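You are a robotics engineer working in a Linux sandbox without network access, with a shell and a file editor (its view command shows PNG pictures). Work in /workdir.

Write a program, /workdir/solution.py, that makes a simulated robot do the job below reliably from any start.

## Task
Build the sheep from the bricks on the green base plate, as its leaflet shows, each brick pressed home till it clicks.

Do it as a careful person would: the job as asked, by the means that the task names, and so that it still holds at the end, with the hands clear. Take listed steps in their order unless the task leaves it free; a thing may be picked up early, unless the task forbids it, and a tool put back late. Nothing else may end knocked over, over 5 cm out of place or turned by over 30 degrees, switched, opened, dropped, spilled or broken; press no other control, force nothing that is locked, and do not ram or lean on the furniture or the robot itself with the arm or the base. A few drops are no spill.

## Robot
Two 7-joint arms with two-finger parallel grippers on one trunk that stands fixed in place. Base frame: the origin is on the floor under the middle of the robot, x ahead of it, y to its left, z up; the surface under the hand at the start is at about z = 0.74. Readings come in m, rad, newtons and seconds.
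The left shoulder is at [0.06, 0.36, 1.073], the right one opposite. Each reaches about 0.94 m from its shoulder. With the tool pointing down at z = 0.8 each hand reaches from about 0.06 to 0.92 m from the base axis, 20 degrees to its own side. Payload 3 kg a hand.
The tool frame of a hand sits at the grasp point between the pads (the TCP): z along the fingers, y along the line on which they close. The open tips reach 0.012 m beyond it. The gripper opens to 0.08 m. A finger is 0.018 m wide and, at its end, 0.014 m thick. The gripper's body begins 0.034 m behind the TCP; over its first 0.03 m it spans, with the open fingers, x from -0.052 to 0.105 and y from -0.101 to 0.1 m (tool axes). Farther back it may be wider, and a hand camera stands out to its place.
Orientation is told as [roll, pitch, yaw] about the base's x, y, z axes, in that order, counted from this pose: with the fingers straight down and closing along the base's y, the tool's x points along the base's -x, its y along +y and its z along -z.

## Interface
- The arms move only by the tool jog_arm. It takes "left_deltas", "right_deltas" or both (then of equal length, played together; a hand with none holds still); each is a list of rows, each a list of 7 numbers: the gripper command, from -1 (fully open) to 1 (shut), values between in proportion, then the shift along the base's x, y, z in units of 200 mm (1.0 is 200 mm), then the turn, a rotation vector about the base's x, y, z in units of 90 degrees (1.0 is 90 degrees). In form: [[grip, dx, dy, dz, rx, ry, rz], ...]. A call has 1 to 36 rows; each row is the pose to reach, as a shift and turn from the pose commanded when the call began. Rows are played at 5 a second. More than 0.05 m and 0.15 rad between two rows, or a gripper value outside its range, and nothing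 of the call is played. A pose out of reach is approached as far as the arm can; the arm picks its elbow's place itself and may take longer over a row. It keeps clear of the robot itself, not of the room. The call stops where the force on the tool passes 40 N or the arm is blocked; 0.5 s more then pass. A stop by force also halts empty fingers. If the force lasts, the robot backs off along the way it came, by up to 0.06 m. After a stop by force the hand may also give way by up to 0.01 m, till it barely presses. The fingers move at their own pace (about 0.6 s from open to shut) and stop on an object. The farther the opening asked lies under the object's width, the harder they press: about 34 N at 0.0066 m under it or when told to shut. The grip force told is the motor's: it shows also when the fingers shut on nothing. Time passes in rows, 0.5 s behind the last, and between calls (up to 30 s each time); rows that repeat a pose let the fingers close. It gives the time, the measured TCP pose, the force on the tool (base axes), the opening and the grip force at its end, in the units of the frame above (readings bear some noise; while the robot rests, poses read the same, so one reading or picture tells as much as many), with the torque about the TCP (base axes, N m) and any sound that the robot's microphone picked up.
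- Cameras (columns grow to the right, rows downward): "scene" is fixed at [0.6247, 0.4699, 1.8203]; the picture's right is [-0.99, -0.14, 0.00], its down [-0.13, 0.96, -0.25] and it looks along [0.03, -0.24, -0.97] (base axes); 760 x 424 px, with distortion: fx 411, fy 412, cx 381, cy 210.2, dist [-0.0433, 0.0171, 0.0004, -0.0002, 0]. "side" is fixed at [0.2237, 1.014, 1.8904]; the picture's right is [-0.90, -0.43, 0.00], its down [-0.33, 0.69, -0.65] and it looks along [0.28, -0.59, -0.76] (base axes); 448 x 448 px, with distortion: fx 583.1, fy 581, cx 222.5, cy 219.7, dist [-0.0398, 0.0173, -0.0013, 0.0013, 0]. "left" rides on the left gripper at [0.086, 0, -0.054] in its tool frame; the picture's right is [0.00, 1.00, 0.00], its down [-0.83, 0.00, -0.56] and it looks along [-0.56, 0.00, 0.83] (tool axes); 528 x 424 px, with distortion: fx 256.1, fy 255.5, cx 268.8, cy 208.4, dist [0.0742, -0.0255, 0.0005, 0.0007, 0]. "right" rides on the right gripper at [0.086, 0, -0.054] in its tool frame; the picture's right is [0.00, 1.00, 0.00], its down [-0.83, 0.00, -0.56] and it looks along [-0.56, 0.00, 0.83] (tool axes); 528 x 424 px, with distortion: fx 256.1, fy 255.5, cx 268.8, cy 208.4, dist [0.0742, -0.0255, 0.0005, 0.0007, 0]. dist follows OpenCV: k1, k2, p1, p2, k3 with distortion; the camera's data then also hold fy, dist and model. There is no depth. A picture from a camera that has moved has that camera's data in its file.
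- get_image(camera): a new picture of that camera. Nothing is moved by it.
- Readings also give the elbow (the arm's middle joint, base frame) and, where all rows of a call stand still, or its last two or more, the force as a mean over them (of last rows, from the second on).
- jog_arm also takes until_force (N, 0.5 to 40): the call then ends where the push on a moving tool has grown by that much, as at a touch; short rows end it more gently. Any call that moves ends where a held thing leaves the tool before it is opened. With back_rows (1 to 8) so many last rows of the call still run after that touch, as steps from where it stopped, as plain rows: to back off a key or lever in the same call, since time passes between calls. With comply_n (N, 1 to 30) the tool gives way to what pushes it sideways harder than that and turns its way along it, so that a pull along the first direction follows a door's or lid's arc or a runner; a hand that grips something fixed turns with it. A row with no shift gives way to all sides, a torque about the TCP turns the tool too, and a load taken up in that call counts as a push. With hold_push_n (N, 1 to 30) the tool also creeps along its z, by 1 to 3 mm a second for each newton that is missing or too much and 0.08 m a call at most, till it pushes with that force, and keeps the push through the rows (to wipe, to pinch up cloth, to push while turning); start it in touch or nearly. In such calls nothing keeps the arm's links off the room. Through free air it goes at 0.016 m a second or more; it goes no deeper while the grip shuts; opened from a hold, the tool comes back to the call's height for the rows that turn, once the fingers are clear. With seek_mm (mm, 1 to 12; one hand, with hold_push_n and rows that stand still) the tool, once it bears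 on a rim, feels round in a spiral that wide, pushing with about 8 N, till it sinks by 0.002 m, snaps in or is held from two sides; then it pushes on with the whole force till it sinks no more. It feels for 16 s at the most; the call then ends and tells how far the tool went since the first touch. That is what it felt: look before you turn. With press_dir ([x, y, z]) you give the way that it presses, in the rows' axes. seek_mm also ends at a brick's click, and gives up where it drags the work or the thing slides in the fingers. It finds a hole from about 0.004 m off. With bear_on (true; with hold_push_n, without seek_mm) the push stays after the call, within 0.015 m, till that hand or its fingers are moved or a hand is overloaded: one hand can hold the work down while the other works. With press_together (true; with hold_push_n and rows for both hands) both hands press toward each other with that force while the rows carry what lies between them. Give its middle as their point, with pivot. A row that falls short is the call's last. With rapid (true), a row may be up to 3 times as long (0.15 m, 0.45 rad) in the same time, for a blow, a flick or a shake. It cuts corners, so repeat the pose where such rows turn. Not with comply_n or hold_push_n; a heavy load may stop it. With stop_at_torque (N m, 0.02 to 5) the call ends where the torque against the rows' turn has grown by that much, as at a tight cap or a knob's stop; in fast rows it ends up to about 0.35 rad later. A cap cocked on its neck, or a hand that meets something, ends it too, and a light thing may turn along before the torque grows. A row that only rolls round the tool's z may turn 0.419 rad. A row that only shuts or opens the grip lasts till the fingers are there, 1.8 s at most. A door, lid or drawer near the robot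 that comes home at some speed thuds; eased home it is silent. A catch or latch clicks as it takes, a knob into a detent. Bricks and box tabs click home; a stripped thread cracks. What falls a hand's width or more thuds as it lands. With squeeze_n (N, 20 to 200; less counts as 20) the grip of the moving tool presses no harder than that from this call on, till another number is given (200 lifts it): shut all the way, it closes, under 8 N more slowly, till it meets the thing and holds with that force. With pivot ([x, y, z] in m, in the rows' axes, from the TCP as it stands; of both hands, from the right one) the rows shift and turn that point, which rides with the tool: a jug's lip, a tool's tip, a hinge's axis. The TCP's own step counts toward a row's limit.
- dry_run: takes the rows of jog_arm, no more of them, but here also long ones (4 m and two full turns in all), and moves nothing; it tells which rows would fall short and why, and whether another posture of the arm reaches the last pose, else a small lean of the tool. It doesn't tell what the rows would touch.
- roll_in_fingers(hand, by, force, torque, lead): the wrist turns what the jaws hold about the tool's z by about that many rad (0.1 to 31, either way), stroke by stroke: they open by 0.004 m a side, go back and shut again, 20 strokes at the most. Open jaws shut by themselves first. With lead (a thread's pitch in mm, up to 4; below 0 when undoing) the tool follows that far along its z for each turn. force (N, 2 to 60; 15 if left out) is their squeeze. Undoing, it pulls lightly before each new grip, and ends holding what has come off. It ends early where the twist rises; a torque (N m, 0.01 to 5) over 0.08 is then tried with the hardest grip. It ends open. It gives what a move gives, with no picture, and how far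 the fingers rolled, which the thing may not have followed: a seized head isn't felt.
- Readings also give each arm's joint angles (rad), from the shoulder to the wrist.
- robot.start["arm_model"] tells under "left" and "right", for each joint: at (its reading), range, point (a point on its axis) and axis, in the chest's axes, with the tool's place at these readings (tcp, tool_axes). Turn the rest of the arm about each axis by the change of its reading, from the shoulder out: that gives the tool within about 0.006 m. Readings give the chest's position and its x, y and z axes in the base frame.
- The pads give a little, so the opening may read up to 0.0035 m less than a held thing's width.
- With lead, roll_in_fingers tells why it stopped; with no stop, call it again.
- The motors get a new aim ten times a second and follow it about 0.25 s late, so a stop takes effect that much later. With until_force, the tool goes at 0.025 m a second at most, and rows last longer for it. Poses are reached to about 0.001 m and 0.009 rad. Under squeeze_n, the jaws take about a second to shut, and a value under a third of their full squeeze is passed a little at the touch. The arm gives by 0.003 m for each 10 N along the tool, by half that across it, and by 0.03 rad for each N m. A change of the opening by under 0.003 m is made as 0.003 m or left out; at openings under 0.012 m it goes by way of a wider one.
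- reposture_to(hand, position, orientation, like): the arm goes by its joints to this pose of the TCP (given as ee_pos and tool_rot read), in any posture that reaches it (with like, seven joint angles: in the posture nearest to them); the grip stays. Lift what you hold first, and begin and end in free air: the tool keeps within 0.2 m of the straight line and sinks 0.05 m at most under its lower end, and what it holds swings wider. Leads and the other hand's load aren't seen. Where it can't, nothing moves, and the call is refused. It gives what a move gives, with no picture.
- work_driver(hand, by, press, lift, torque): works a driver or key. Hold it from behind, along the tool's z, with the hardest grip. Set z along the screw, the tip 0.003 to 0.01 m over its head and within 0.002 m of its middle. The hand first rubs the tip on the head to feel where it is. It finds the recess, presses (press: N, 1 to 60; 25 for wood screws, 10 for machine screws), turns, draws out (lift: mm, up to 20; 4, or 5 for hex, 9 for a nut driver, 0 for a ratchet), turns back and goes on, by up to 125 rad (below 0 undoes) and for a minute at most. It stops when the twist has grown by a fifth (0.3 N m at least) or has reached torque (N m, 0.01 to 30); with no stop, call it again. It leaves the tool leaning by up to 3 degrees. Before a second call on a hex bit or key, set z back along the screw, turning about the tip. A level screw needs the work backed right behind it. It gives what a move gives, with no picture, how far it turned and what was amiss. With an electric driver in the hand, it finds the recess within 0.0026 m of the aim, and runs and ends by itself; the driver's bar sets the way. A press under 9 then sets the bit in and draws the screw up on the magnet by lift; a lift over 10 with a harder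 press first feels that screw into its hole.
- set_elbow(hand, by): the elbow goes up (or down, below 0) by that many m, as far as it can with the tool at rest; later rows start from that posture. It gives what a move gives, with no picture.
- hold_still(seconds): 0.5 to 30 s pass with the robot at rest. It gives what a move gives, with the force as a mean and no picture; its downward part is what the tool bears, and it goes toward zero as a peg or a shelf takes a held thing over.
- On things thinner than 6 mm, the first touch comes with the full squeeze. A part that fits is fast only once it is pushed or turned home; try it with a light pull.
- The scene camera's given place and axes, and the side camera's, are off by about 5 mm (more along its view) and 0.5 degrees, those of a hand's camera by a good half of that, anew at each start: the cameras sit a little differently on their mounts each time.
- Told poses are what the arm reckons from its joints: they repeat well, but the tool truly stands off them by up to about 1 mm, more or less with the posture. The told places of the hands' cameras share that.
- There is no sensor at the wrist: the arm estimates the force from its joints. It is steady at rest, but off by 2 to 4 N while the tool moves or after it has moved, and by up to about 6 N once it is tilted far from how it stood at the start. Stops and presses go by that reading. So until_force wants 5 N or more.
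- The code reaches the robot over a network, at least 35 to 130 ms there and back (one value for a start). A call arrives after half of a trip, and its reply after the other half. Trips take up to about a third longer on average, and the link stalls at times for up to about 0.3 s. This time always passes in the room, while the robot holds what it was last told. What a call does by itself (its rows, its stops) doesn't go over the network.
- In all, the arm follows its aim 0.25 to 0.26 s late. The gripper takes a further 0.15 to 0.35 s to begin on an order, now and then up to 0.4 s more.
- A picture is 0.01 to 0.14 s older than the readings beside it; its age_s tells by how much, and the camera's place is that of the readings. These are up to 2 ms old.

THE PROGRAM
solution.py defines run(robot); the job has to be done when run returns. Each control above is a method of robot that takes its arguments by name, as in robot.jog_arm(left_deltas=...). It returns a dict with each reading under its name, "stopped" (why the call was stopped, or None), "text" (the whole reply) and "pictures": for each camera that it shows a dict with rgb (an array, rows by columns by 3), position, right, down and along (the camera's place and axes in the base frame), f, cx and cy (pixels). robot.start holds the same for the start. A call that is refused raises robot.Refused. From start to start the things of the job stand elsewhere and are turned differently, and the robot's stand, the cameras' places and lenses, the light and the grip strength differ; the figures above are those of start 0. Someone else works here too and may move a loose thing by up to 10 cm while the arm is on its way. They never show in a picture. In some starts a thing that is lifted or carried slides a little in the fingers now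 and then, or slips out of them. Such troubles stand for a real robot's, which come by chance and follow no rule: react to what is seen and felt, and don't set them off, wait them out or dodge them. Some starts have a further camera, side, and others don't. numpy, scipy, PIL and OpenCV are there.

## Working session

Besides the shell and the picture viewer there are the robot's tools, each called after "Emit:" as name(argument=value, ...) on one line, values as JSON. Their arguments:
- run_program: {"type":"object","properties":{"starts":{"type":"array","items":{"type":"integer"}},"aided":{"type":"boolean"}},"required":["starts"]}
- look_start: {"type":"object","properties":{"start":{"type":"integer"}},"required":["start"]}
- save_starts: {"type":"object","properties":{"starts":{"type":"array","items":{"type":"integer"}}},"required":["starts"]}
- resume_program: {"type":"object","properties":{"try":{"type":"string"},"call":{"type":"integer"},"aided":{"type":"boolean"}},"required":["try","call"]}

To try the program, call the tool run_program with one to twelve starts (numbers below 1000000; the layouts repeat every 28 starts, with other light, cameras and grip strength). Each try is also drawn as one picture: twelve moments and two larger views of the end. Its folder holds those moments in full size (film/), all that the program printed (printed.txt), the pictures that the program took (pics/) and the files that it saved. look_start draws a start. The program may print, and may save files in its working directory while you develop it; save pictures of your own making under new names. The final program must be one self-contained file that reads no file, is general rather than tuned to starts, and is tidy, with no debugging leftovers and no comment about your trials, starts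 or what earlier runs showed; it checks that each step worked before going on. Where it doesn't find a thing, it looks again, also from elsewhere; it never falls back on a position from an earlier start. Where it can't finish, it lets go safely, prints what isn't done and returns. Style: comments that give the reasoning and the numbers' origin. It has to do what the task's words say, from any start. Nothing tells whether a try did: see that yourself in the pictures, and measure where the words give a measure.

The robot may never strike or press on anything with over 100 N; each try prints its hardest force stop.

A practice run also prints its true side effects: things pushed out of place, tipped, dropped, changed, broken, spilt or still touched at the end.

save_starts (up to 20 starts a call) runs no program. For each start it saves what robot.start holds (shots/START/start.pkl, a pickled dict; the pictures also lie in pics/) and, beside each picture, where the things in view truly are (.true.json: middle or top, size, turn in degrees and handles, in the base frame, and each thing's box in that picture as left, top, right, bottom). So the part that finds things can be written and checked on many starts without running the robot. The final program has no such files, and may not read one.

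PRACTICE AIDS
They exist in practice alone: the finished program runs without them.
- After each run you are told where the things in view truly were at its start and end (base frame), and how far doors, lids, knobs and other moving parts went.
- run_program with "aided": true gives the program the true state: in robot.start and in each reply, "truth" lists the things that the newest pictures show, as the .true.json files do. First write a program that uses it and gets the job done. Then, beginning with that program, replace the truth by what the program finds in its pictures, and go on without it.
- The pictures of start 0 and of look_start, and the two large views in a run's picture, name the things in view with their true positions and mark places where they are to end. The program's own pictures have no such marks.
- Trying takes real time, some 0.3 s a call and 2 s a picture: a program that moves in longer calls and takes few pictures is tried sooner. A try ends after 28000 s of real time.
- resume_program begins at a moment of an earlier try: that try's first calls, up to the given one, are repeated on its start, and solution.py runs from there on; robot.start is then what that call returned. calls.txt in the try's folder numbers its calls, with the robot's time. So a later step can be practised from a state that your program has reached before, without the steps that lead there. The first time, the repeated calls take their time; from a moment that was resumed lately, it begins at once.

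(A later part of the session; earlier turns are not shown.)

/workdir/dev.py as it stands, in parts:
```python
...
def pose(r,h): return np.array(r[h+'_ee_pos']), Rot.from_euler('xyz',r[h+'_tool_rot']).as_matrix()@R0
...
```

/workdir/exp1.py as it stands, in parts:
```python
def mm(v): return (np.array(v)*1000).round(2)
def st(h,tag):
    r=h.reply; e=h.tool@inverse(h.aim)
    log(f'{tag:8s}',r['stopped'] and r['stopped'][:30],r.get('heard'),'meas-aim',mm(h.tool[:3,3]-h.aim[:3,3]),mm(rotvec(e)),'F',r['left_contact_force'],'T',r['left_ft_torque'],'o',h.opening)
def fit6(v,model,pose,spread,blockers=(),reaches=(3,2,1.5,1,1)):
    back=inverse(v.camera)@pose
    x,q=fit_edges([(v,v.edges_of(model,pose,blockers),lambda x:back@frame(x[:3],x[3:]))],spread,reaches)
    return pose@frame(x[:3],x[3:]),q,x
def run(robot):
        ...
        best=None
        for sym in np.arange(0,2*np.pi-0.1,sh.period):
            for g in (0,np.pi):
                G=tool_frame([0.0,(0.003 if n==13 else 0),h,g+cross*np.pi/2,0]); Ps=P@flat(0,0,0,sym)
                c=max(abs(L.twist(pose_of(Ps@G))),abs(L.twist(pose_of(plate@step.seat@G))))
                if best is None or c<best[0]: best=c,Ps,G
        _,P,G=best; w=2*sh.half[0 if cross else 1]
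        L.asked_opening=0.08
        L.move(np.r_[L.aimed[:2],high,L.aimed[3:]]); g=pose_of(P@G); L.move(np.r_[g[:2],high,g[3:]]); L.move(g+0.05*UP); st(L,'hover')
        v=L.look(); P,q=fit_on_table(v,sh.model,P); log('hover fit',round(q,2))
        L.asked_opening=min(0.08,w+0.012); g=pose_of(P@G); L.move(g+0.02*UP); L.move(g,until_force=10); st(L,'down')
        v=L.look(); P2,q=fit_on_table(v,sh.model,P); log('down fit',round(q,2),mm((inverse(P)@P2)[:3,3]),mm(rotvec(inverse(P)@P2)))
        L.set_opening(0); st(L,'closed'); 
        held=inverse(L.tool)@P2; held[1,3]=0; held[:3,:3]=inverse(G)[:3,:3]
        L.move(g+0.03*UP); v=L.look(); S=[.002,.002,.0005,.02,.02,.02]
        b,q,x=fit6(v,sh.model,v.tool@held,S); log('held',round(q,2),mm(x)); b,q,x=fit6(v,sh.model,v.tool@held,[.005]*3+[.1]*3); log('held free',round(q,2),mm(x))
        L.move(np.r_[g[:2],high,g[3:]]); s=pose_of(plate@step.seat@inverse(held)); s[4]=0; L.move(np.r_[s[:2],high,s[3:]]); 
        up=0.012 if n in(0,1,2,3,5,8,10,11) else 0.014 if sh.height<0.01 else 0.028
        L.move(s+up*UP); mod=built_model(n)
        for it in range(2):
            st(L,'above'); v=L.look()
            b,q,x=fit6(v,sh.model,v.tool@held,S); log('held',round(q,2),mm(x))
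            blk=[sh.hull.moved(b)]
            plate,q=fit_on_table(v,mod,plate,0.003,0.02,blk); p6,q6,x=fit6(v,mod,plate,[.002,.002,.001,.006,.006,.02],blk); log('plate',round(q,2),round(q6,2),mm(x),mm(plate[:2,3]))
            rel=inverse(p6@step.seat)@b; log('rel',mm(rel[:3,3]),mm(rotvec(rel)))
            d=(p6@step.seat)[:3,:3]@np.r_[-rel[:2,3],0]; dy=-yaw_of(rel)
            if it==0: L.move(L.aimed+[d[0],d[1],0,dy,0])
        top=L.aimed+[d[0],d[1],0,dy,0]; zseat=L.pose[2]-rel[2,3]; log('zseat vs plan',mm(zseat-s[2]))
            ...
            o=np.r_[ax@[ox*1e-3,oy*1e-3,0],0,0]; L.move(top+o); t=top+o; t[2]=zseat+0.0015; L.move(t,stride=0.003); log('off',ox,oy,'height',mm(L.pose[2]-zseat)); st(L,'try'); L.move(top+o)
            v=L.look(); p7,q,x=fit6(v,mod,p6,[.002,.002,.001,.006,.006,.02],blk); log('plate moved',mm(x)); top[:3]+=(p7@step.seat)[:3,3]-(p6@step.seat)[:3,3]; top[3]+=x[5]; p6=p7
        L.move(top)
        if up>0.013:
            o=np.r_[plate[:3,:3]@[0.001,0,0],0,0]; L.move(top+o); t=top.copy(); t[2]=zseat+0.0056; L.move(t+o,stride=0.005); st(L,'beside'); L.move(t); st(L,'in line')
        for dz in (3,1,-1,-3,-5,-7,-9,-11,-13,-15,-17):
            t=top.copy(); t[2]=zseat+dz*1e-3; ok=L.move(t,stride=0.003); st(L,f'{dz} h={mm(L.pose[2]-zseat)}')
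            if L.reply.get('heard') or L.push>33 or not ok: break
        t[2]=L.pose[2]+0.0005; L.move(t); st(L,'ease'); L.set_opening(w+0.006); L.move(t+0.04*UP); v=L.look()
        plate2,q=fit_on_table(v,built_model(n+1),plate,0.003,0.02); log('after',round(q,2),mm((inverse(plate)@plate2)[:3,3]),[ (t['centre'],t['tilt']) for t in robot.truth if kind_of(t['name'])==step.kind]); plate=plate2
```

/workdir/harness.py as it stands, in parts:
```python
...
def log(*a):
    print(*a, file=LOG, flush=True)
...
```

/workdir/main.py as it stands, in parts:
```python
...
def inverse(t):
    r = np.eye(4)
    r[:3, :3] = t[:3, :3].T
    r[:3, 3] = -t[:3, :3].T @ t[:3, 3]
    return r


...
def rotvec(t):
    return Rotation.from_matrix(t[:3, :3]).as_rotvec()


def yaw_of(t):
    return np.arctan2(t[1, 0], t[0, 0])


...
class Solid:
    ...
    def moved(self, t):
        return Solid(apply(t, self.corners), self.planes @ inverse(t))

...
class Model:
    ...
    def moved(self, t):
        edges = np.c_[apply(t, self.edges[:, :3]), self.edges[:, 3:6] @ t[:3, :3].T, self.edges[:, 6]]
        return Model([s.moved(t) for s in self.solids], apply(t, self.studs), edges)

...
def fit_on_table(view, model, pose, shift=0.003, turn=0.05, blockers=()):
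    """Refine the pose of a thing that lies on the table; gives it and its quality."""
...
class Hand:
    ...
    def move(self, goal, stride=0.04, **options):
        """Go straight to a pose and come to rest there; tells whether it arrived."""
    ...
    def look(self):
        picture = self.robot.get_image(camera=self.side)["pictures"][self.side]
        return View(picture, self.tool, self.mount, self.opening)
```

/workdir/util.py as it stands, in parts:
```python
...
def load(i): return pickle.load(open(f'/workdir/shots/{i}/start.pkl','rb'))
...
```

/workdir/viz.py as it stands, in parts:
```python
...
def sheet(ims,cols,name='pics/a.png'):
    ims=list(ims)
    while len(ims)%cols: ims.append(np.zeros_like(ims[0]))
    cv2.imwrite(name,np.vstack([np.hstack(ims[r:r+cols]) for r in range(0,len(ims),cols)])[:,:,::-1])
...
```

```bash
cd /workdir && sed -n '126,$p' runs/009_start15/log.txt | grep -E "=====|^rel|h=|after|beside|in line|closed" | sed -e 's/None None meas-aim//' -e 's/T \[.*//' | cut -c1-130 | head -150
```

```text
rel [ 0.4  -0.27 11.75] [-2.71  2.2   6.28]
3 h=8.35  [0.99 0.12 5.35] [ 4.98 -2.04  1.33] F [-3.6, 0.4, 11.6] 
1 h=8.35  [0.99 0.12 7.35] [ 4.96 -5.04  1.32] F [-3.8, 0.8, 16.2] 
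-1 h=8.25  [1.19 0.12 9.25] [ 6.98 -3.05  1.32] F [-5.4, 1.0, 21.0] 
-3 h=8.25  [ 1.49  0.02 11.25] [ 8.98 -3.07  1.32] F [-6.9, 1.4, 26.2] 
-5 h=8.05  [ 1.59 -0.28 13.05] [ 8.98 -3.07  1.32] F [-8.2, 1.7, 30.6] 
-7 h=7.95  [ 1.79 -0.28 14.95] [ 6.98 -3.05  1.32] F [-7.7, 2.3, 35.0] 
after 0.56 [0.34 0.88 0.  ] [([0.584, 0.277, 0.792], 1), ([0.497, 0.528, 0.752], 0), ([0.613, 0.088, 0.752], 0)]
===== 4 white 2x4 brick
closed    [-0.5 -0.6 -0.2] [-1.36  2.48 -1.62] F [0.2, 0.3, 0.6] 
rel [ 0.97 -0.46 27.73] [2.74 2.19 4.8 ]
rel [-0.1   0.32 27.58] [ 1.48  5.06 -3.62]
beside    [ 0.58 -0.53  1.68] [ 5.   -0.04 -2.77] F [-0.6, 0.6, 4.4] 
in line   [ 0.57 -1.53  1.68] [ 4.   -0.03 -2.77] F [-0.9, -0.8, 6.2] 
3 h=7.28  [ 0.57 -1.63  4.28] [ 8.   -0.06 -1.77] F [-2.3, -0.7, 10.6] 
1 h=7.08  [ 0.67 -1.63  6.08] [11.   -0.08 -0.77] F [-3.9, -0.7, 15.3] 
-1 h=6.78  [ 0.87 -1.73  7.78] [11.   -0.08 -0.77] F [-5.3, -0.7, 19.4] 
-3 h=3.58  [ 1.77 -1.43  6.58] [ 4.97 -3.04 -3.78] F [-1.8, -2.2, 15.9] 
-5 h=3.48  [ 1.87 -1.53  8.48] [ 6.98 -2.06 -3.78] F [-4.0, 0.2, 19.6] 
-7 h=3.08  [ 1.67 -1.73 10.08] [11.97 -3.1  -3.79] F [-3.1, 0.4, 23.0] 
-9 h=0.38 None click meas-aim [ 1.27 -1.83  9.38] [ 9.   -0.07 -3.77] F [-4.6, -1.2, 22.7] 
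after 0.52 [-2.34 -0.49  0.  ] [([0.584, 0.279, 0.792], 3), ([0.585, 0.214, 0.785], 3), ([0.613, 0.088, 0.752], 0)]
===== 5 white slope
closed    [-0.    0.15  0.2 ] [ 3.72 -2.48  0.66] F [1.2, -0.4, 1.3] 
rel [ 0.57 -0.3  11.25] [-13.11   5.39  -3.69]
rel [ 0.55 -0.25 11.47] [-12.12   5.59  -1.29]
3 h=5.97  [1.07 0.07 2.97] [ 2.   -3.   -2.75] F [-0.5, 1.7, 7.7] 
1 h=4.67  [0.77 0.57 3.67] [ 2.   -3.   -2.75] F [-1.9, 2.2, 10.2] 
-1 h=4.27  [1.07 0.07 5.27] [ 0.   -3.   -2.74] F [-2.5, 1.9, 11.9] 
-3 h=1.37  [1.07 0.27 4.37] [ 0.   -2.   -2.74] F [-2.1, 2.5, 11.3] 
-5 h=1.27  [1.07 0.27 6.27] [-2.   -2.   -4.74] F [-3.1, 2.3, 14.9] 
-7 h=1.17  [1.17 0.27 8.17] [-2.   -0.   -4.74] F [-4.7, 2.6, 19.6] 
-9 h=0.97  [ 1.37 -0.03  9.97] [-2.   -0.   -4.74] F [-6.2, 2.2, 23.9] 
-11 h=0.57  [ 1.57  0.07 11.57] [-4.   -2.   -4.74] F [-7.9, 2.8, 28.5] 
-13 h=0.27  [ 1.87  0.07 13.27] [-5.   -3.   -4.74] F [-8.4, 2.8, 30.4] 
-15 h=-1.53 None click meas-aim [ 1.97  0.57 13.47] [-3.99 -9.01 -2.73] F [-6.8, 3.8, 31.6] 
after 0.45 [0.91 0.12 0.  ] [([0.584, 0.293, 0.803], 5)]
===== 6 white 2x4 brick
closed    [ 0.02 -0.31  0.  ] [-1.92 -0.57 -0.45] F [1.1, -0.4, 0.5] 
rel [-3.3   0.64 27.98] [-2.69  2.93 -1.39]
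rel [-0.04  0.15 27.98] [-2.59  4.93 -0.77]
beside    [ 0.63 -0.16  1.48] [ 2.    2.   -0.74] F [-1.2, -1.5, 5.0] 
in line   [ 0.63 -0.56  1.28] [ 0.    0.   -0.74] F [0.2, -2.1, 3.2] 
3 h=6.68  [ 0.83 -0.66  3.68] [3.   2.   0.26] F [-2.6, -1.3, 10.4] 
1 h=5.68  [ 1.03 -1.16  4.68] [ 2.   -0.   -1.74] F [-2.3, -3.2, 12.1] 
-1 h=4.88  [ 0.93 -1.66  5.88] [ 0.    0.   -0.74] F [-3.0, -3.9, 15.8] 
-3 h=4.88  [ 1.03 -1.66  7.88] [ 0.    0.   -0.74] F [-4.5, -3.2, 20.7] 
-5 h=4.78  [ 1.03 -1.56  9.78] [-0.   -2.    0.26] F [-3.5, -2.4, 24.8] 
-7 h=4.38 None click, click, click meas-aim [ 1.13 -1.76 11.38] [ 4.   -4.    2.25] F [-4.7, -2.1, 27.4] 
after 0.58 [-0.02  0.13  0.  ] [([0.583, 0.275, 0.784], 0), ([0.583, 0.211, 0.784], 0), ([0.583, 0.243, 0.807], 1)]
===== 7 white 2x2 brick
closed    [ 0.12 -0.49  0.2 ] [2.95 0.53 2.31] F [-0.4, 0.5, 0.7] 
rel [ 0.6  -0.06 28.17] [2.29 1.76 0.54]
rel [ 0.24  0.66 27.71] [ 1.74  9.88 -0.1 ]
beside    [ 0.22 -0.2  -0.19] [3.  0.  2.3] F [-0.2, -0.1, 1.2] 
in line   [ 0.02 -0.3  -0.29] [3.  0.  2.3] F [-0.1, 0.0, 1.5] 
3 h=3.41  [ 0.02 -0.2   0.41] [ 3.  -1.   2.3] F [0.0, 0.1, 1.6] 
1 h=3.11  [ 0.02 -0.2   2.11] [ 3.  -1.   2.3] F [-1.6, 0.8, 6.3] 
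-1 h=2.81  [ 0.22 -0.4   3.81] [ 3.  -1.   2.3] F [-2.4, 1.2, 10.0] 
-3 h=0.91  [ 0.42 -0.3   3.91] [ 3.  -1.   2.3] F [-3.1, 1.1, 11.3] 
-5 h=-0.29 None click meas-aim [ 0.72 -0.4   4.71] [3.  0.  2.3] F [-3.3, 1.0, 12.5] 
after 0.55 [-0.4  -0.38  0.  ] [([0.583, 0.195, 0.803], 0)]
===== 8 white 2x4 plate
closed    [ 0.05  0.09 -0.2 ] [-5.66  0.   -2.24] F [1.0, -1.4, 1.3] 
rel [-0.22 -0.59 12.02] [ 6.29 -3.37  0.6 ]
rel [-0.5   0.43 11.93] [ 5.96 -4.17  1.46]
3 h=6.23  [ 0.82 -0.15  3.23] [ 3.   -0.01  0.67] F [-1.9, 0.0, 9.1] 
1 h=5.93  [ 0.92 -0.25  4.93] [ 2.99 -2.01  0.67] F [-1.5, 0.9, 12.7] 
-1 h=5.53  [ 0.92 -0.35  6.53] [ 2.99 -4.01  1.66] F [-2.3, 1.3, 16.4] 
-3 h=4.13  [ 1.52 -0.35  7.13] [ 1.99 -6.    1.66] F [-1.5, 1.4, 17.8] 
-5 h=2.43  [ 1.82 -0.05  7.43] [ 1.99 -4.    1.67] F [-0.8, 0.4, 17.8] 
-7 h=1.83  [ 1.62 -0.25  8.83] [ 5.   -2.01  1.66] F [-3.6, 2.2, 22.5] 
-9 h=-0.07 None click, click meas-aim [ 0.82 -0.35  8.93] [ 5.   -0.01  0.67] F [-5.1, 2.6, 23.1] 
after 0.67 [ 0.51 -0.3   0.  ] [([0.583, 0.243, 0.816], 0)]
===== 9 red 2x2 plate
closed    [ 0.06 -0.08 -0.2 ] [1.35 2.49 0.43] F [-0.1, 0.0, 0.8] 
rel [ 0.39  0.08 13.53] [ 1.64  0.94 -2.65]
rel [ 0.36  0.08 13.75] [ 0.43  0.32 -2.94]
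beside    [0.57 0.17 0.15] [-3.01  1.98  0.62] F [0.6, -0.6, 1.7] 
in line   [ 0.37  0.47 -0.05] [-3.01  1.98  1.62] F [0.7, -0.6, 1.7] 
3 h=3.55  [0.67 0.47 0.55] [-3.01  1.98  1.62] F [0.8, -0.5, 2.6] 
1 h=3.05  [0.67 0.47 2.05] [-2.01  1.99  1.62] F [-0.1, -0.1, 5.8] 
-1 h=2.75  [0.87 0.37 3.75] [-2.   -0.01  1.62] F [-1.4, 0.4, 11.0] 
-3 h=1.05  [0.67 0.37 4.05] [-3.99 -2.02  1.63] F [0.5, 0.5, 10.1] 
-5 h=-0.25 None click meas-aim [0.67 0.27 4.75] [-2.   -0.01  1.62] F [-0.3, 1.1, 14.0] 
after 0.71 [-1.25 -0.52  0.  ] [([0.583, 0.196, 0.816], 0)]
===== 10 black 2x3 brick
closed    [ 0.16 -0.2   0.5 ] [-0.2   1.99  2.31] F [0.6, 0.0, 0.5] 
rel [-0.54 -0.73 11.6 ] [  5.13 -21.22   0.78]
rel [-0.78  0.14 11.94] [  6.85 -19.82   5.56]
3 h=3.64  [ 0.33 -0.08  0.64] [ 3.99 -4.01 -1.6 ] F [0.4, -0.6, 1.3] 
1 h=1.34  [0.03 0.02 0.34] [ 3.99 -4.01 -1.6 ] F [0.4, -1.3, 1.5] 
-1 h=-0.36  [ 0.23 -0.08  0.64] [ 3.99 -4.01 -1.6 ] F [0.4, -1.6, 1.1] 
-3 h=-2.46  [ 0.23 -0.18  0.54] [ 3.99 -4.01 -1.6 ] F [0.0, -1.3, 1.7] 
-5 h=-3.26  [0.53 0.12 1.74] [ 3.99 -4.01 -1.6 ] F [-0.5, -0.9, 4.1] 
-7 h=-3.36  [0.63 0.02 3.64] [ 3.99 -3.01  0.4 ] F [-1.9, -0.2, 9.1] 
-9 h=-3.46  [ 0.73 -0.08  5.54] [ 3.99 -3.01  0.4 ] F [-3.4, 0.6, 14.1] 
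-11 h=-3.56  [ 0.83 -0.18  7.44] [ 3.99 -5.01  0.4 ] F [-4.8, 1.7, 19.2] 
-13 h=-3.66  [ 0.93 -0.28  9.34] [ 4.98 -7.01 -0.61] F [-3.9, 2.5, 23.8] 
-15 h=-3.76  [ 1.03 -0.38 11.24] [ 3.97 -9.01 -0.61] F [-4.3, 1.3, 28.1] 
-17 h=-4.06  [ 0.83 -0.68 12.94] [ 3.97 -9.01 -0.61] F [-5.6, 1.7, 33.0] 
after 0.63 [-0.02 -2.35  0.  ] [([0.749, 0.19, 0.752], 0)]
===== 11 black 1x4 plate
closed    [-0.14 -0.03  0.4 ] [-4.27  2.6   1.5 ] F [-1.7, -0.3, 1.2] 
rel [-0.77 -0.26 11.15] [17.59 -5.5  -2.74]
rel [ 0.94  0.01 11.31] [17.32 -5.23 -2.56]
3 h=3.21  [ 0.33 -0.4   0.21] [ 1.99 -3.    1.94] F [0.9, 0.0, 0.5] 
1 h=1.21  [ 0.03 -0.5   0.21] [ 1.99 -3.    1.94] F [0.9, -0.2, 0.6] 
-1 h=-0.69  [ 0.23 -0.3   0.31] [ 1.99 -4.01 -0.06] F [0.6, -0.5, 1.1] 
-3 h=-2.69  [ 0.13 -0.4   0.31] [ 1.99 -4.01 -0.06] F [0.3, -0.5, 1.1] 
-5 h=-4.69  [ 0.13 -0.4   0.31] [ 1.99 -4.01 -0.06] F [0.0, -0.7, 0.8] 
-7 h=-6.59  [ 0.13 -0.3   0.41] [ 1.99 -4.    1.94] F [0.4, -0.8, 0.6] 
-9 h=-8.89  [ 0.23 -0.2   0.11] [ 1.99 -4.    1.94] F [0.3, -0.3, 0.6] 
-11 h=-11.09  [ 0.13 -0.   -0.09] [ 1.99 -4.    1.94] F [0.4, -0.1, 0.8] 
-13 h=-12.89  [ 0.03 -0.2   0.11] [ 1.99 -4.    1.94] F [0.1, -0.3, 1.2] 
-15 h=-14.99  [ 0.03 -0.4   0.01] [ 1.99 -4.01 -1.06] F [0.5, -0.1, 0.8] 
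-17 h=-15.39  [ 0.13 -0.3   1.61] [ 1.99 -2.01 -1.06] F [-1.2, 0.4, 6.5] 
after 0.58 [ 0.02 -0.    0.  ] [([0.58, 0.203, 0.826], 6)]
===== 12 black slope
closed    [-0.34  0.01  0.1 ] [ 0.    0.   -1.13] F [0.9, -0.2, 1.1] 
rel [-0.53 -0.01 28.17] [ 1.63  0.33 -4.69]
rel [-0.01  0.08 28.09] [1.57 0.68 4.76]
beside    [ 0.25 -0.21  0.29] [-2.03 -1.97 -3.63] F [1.1, 0.1, 1.1] 
in line   [ 0.04 -0.01  0.19] [-2.03 -1.97 -3.63] F [1.2, -0.2, 1.4] 
3 h=3.09  [0.24 0.09 0.09] [-2.03 -1.97 -3.63] F [1.2, -0.2, 0.9] 
1 h=0.89  [ 0.14  0.09 -0.11] [-2.03 -1.97 -3.63] F [1.0, -0.1, 0.9] 
-1 h=-1.01  [ 0.14  0.09 -0.01] [-2.03 -1.97 -3.63] F [1.2, -0.4, 0.7] 
-3 h=-3.11  [-0.26  0.09 -0.11] [-2.03 -1.97 -3.63] F [0.7, -0.1, 1.0] 
-5 h=-4.61  [0.14 0.19 0.39] [-2.03 -1.97 -3.63] F [0.7, 0.0, 1.0] 
-7 h=-6.81  [ 0.04 -0.01  0.19] [-2.03 -1.97 -3.63] F [0.9, -0.3, 1.0] 
-9 h=-8.91  [-0.06 -0.11  0.09] [-2.03 -1.97 -3.63] F [0.6, -0.2, 1.3] 
-11 h=-10.71  [0.24 0.09 0.29] [-2.03 -1.97 -3.63] F [1.0, -0.1, 1.1] 
-13 h=-12.51  [-0.06 -0.01  0.49] [-0.03 -2.   -3.63] F [1.0, -0.5, 2.0] 
-15 h=-12.71  [ 0.24 -0.21  2.29] [ 1.97 -2.03 -4.63] F [0.7, -1.0, 5.5] 
-17 h=-15.21  [ 0.54 -0.41  1.79] [-0.04 -3.   -4.63] F [0.7, -0.7, 5.7] 
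after 0.51 [-2.11  0.16  0.  ] [([0.58, 0.179, 0.83], 13)]
===== 13 white 1x2 brick
closed    [-0.18  0.33  0.6 ] [ 0.11 -2.83 -5.22] F [0.4, 0.2, 0.3] 
rel [ 0.27  0.62 27.56] [-2.88 -1.94 -2.5 ]
rel [ 0.29  0.59 27.5 ] [-2.06 -1.59 -2.04]
beside    [ 0.05 -0.19  0.4 ] [ 0.03  2.   -4.62] F [0.5, -0.9, 0.8] 
in line   [-0.36  0.01  0.2 ] [ 0.    0.   -4.62] F [0.4, -0.7, 0.9] 
3 h=3.2   [-0.46  0.21  0.2 ] [ 0.    0.   -4.62] F [0.4, -1.1, 1.2] 
1 h=1.4   [-0.26 -0.19  0.4 ] [ 0.    0.   -4.62] F [0.7, -1.7, 1.4] 
-1 h=-0.7  [-0.16 -0.19  0.3 ] [ 0.    0.   -4.62] F [0.9, -1.8, 1.6] 
-3 h=-2.7  [-0.16 -0.09  0.3 ] [ 0.    0.   -4.62] F [0.8, -1.2, 2.0] 
-5 h=-4.8  [-0.26 -0.09  0.2 ] [ 0.    0.   -4.62] F [0.9, -1.1, 1.4] 
-7 h=-6.8  [-0.46 -0.19  0.2 ] [ 0.    0.   -4.62] F [0.6, -0.7, 1.3] 
-9 h=-8.8  [-0.56  0.01  0.2 ] [ 0.    0.   -4.62] F [0.5, -1.2, 1.5] 
-11 h=-10.8  [-0.46 -0.29  0.2 ] [ 0.    0.   -4.62] F [0.0, -0.8, 1.5] 
```

```bash
cd /workdir && grep -A9 "===== 10" runs/009_start15/log.txt | cut -c1-170
python3 - <<'E'
import pickle,glob,numpy as np,cv2
fs=sorted(glob.glob('runs/009_start15/v*.pkl')); print(len(fs))
idx=[16,19,20,21,76,77,78,79,80]
ims=[pickle.load(open(fs[i-1],'rb'))['pic']['rgb'][::-1,::-1][20:300,94:434] for i in idx]
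ims=[cv2.resize((255*(i/255)**0.6).astype(np.uint8),None,fx=1.5,fy=1.5,interpolation=cv2.INTER_CUBIC) for i in ims]
from viz import sheet
sheet(ims,3)
E
```

```text
===== 10 black 2x3 brick
hover    None None meas-aim [ 0.   0.2 -0.4] [-0.21  1.99  3.28] F [0.8, -0.5, 0.1] T [0.11, 0.15, 0.04] o 0.08
hover fit 0.71
down     None None meas-aim [ 0.16 -0.2   0.4 ] [-0.2   1.99  2.31] F [0.6, -0.1, 0.5] T [0.21, 0.1, 0.07] o 0.044
down fit 0.7 [0.57 0.1  0.  ] [0.  0.  1.9]
closed   None None meas-aim [ 0.16 -0.2   0.5 ] [-0.2   1.99  2.31] F [0.6, 0.0, 0.5] T [0.2, 0.1, 0.08] o 0.0308
held 0.7 [ 0.07 -0.03  0.02 -0.2   0.52 -1.14]
held free 0.7 [ 0.07 -0.03  0.02 -0.31  0.37 -1.17]
above    None None meas-aim [-0.68 -0.   -0.2 ] [ 4.02 -3.98  1.18] F [-0.7, 0.3, 1.1] T [0.05, 0.02, -0.03] o 0.0
held 0.22 [ -0.27   0.09  -0.24  -1.75 -22.33  -1.19]
96
```

View /workdir/pics/a.png

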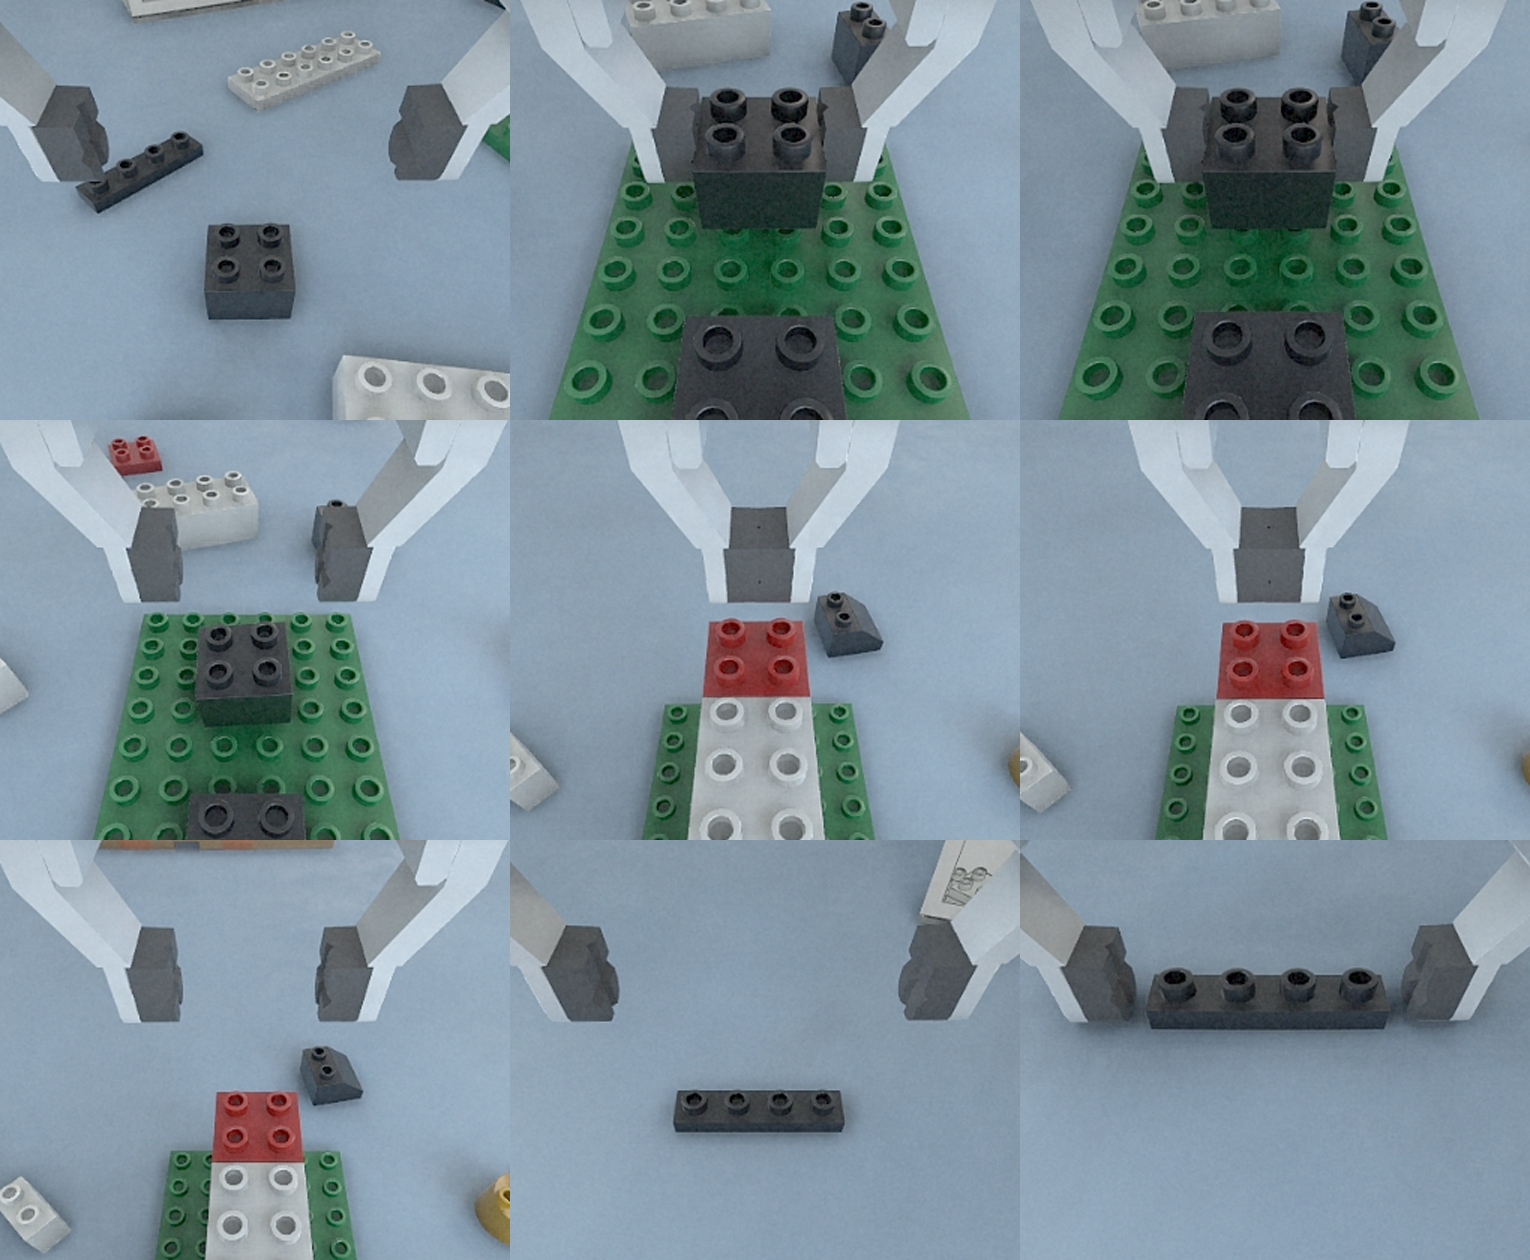

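```bash
cd /workdir && python3 - <<'E'
s=open('exp1.py').read()
a=s.index("        for it in range(2):"); b=s.index("        t[2]=L.pose[2]+0.0005")
s=s[:a]+'''        def measure(tag):
            nonlocal plate
            v=L.look(); b,q,xb=fit6(v,sh.model,v.tool@held,S); blk=[sh.hull.moved(b)]
            plate,_=fit_on_table(v,mod,plate,0.003,0.02,blk); p6,q6,x=fit6(v,mod,plate,[.002,.002,.001,.006,.006,.02],blk)
            rel=inverse(p6@step.seat)@b; log(f'{tag:7s} rel',mm(rel[:3,3]),mm(rotvec(rel)),'q',round(q,2),round(q6,2),'held',mm(xb[:3]),'plate',mm(plate[:2,3]),mm(x[2]),'F',L.reply['left_contact_force'],L.reply.get('heard') or '')
            return rel,(p6@step.seat)[:3,:3]
        dirn=np.array([(1,0),(-1,0),(0,1),(0,-1)][n%4]); 
        if up>0.013: dirn=np.array([(0,1),(1,0),(0,-1)][n%3])
        log('dir',dirn,'seat x . tool x',round((plate@step.seat)[:3,0]@L.tool[:3,0],1))
        rel,ax=measure('above'); zseat=L.pose[2]-rel[2,3]
        side=np.r_[plate[:3,:3]@[0.001,0,0],0,0]*(up>0.013)
        def align(rel,ax,o):
            g=L.pose+np.r_[ax@np.r_[o-rel[:2,3],0],-yaw_of(rel),0]; g[4]=0; return g
        g=align(rel,ax,dirn*0.002); L.move(g+side); g[2]=zseat+0.006; L.move(g+side,stride=0.005); L.move(g)
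        rad=L.pose[:2]-L.shoulder[:2]; rad/=np.linalg.norm(rad)
        for off in (2.0,1.5,1.0,0.5,0,0,0):
            rel,ax=measure('near'); g=align(rel,ax,dirn*off*1e-3); g[2]=zseat+0.006; L.move(g)
            t=g.copy(); t[2]=zseat+0.0025; L.move(t,stride=0.002); measure(f'touch{off}')
            t[2]=zseat-0.002; t[:2]-=0.2*0.005*rad; L.move(t,stride=0.002); rel,_=measure('push')
            if rel[2,3]<0.0030 or L.reply.get('heard'): break
            L.move(g)
        for k in range(8):
            if L.reply.get('heard') or L.push>33: break
            t[2]-=0.002; t[:2]-=0.2*0.002*rad; L.move(t)
        measure('home'); t=L.pose.copy(); t[4]=0
'''+s[b:]
s=s.replace("st(L,'ease');","measure('eased');").replace("st(L,'hover')","pass").replace("st(L,'down')","pass").replace("L.move(g,until_force=10)","L.move(g,stride=0.005)")
open('exp2.py','w').write(s)
E
cat main.py harness.py exp2.py > solution.py
```

```text
(no output)
```

Emit:
run_program(starts=[13], aided=true)

```text
start 13: the program ran to its end; ended at 656 s after 736 calls; force stops 3, the hardest at 58 N; side effects: none; picture: runs/010_start13/film.png
truly, at the start (base frame, m): green base plate middle [0.614, 0.33, 0.745], turned -2.0 degrees; black two-by-two brick middle [0.622, 0.57, 0.752], turned -91.0 degrees; black two-by-two brick middle [0.58, 0.241, 0.752], turned 108.0 degrees; white two-by-six building plate middle [0.58, 0.102, 0.745], turned -98.0 degrees; white two-by-four brick middle [0.371, 0.597, 0.752], turned 25.0 degrees; white two-by-four brick middle [0.782, 0.531, 0.752], turned 31.0 degrees; white two-by-four brick middle [0.632, -0.07, 0.752], turned 161.0 degrees; white two-by-two sloped brick middle [0.587, 0.645, 0.752], turned -72.0 degrees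; white two-by-two brick middle [0.691, 0.181, 0.752], turned 70.0 degrees; white two-by-four building plate middle [0.567, 0.5, 0.745], turned 22.0 degrees; red two-by-two building plate middle [0.661, 0.121, 0.745], turned 97.0 degrees; black two-by-three brick middle [0.411, 0.148, 0.752], turned -158.0 degrees; black one-by-four building plate middle [0.417, 0.479, 0.745], turned 138.0 degrees; black two-by-two sloped brick middle [0.676, 0.043, 0.752], turned 32.0 degrees; white one-by-two brick middle [0.677, 0.416, 0.752], turned 69.0 degrees; yellow round brick middle [0.435, 0.246, 0.752], turned 12.0 degrees
truly, at the end (base frame, m): green base plate middle [0.589, 0.335, 0.745], turned -1.0 degrees; black two-by-two brick middle [0.621, 0.334, 0.758], turned -91.0 degrees; black two-by-two brick middle [0.557, 0.336, 0.758], turned 179.0 degrees; white two-by-six building plate middle [0.59, 0.335, 0.772], turned -1.0 degrees; white two-by-four brick middle [0.558, 0.336, 0.785], turned -1.0 degrees; white two-by-four brick middle [0.59, 0.335, 0.808], turned -1.0 degrees; white two-by-four brick middle [0.622, 0.334, 0.784], turned 179.0 degrees; white two-by-two sloped brick middle [0.542, 0.336, 0.809], turned 179.0 degrees; white two-by-two brick middle [0.639, 0.334, 0.803], turned 89.0 degrees; white two-by-four building plate middle [0.592, 0.335, 0.829], turned -1.0 degrees; red two-by-two building plate middle [0.64, 0.334, 0.816], turned 179.0 degrees; black two-by-three brick middle [0.648, 0.334, 0.828], turned -1.0 degrees; black one-by-four building plate middle [0.633, 0.334, 0.842], turned 89.0 degrees; black two-by-two sloped brick middle [0.657, 0.334, 0.847], turned -1.0 degrees; white one-by-two brick middle [0.677, 0.416, 0.752],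 turned 69.0 degrees; yellow round brick middle [0.435, 0.246, 0.752], turned 12.0 degrees
```

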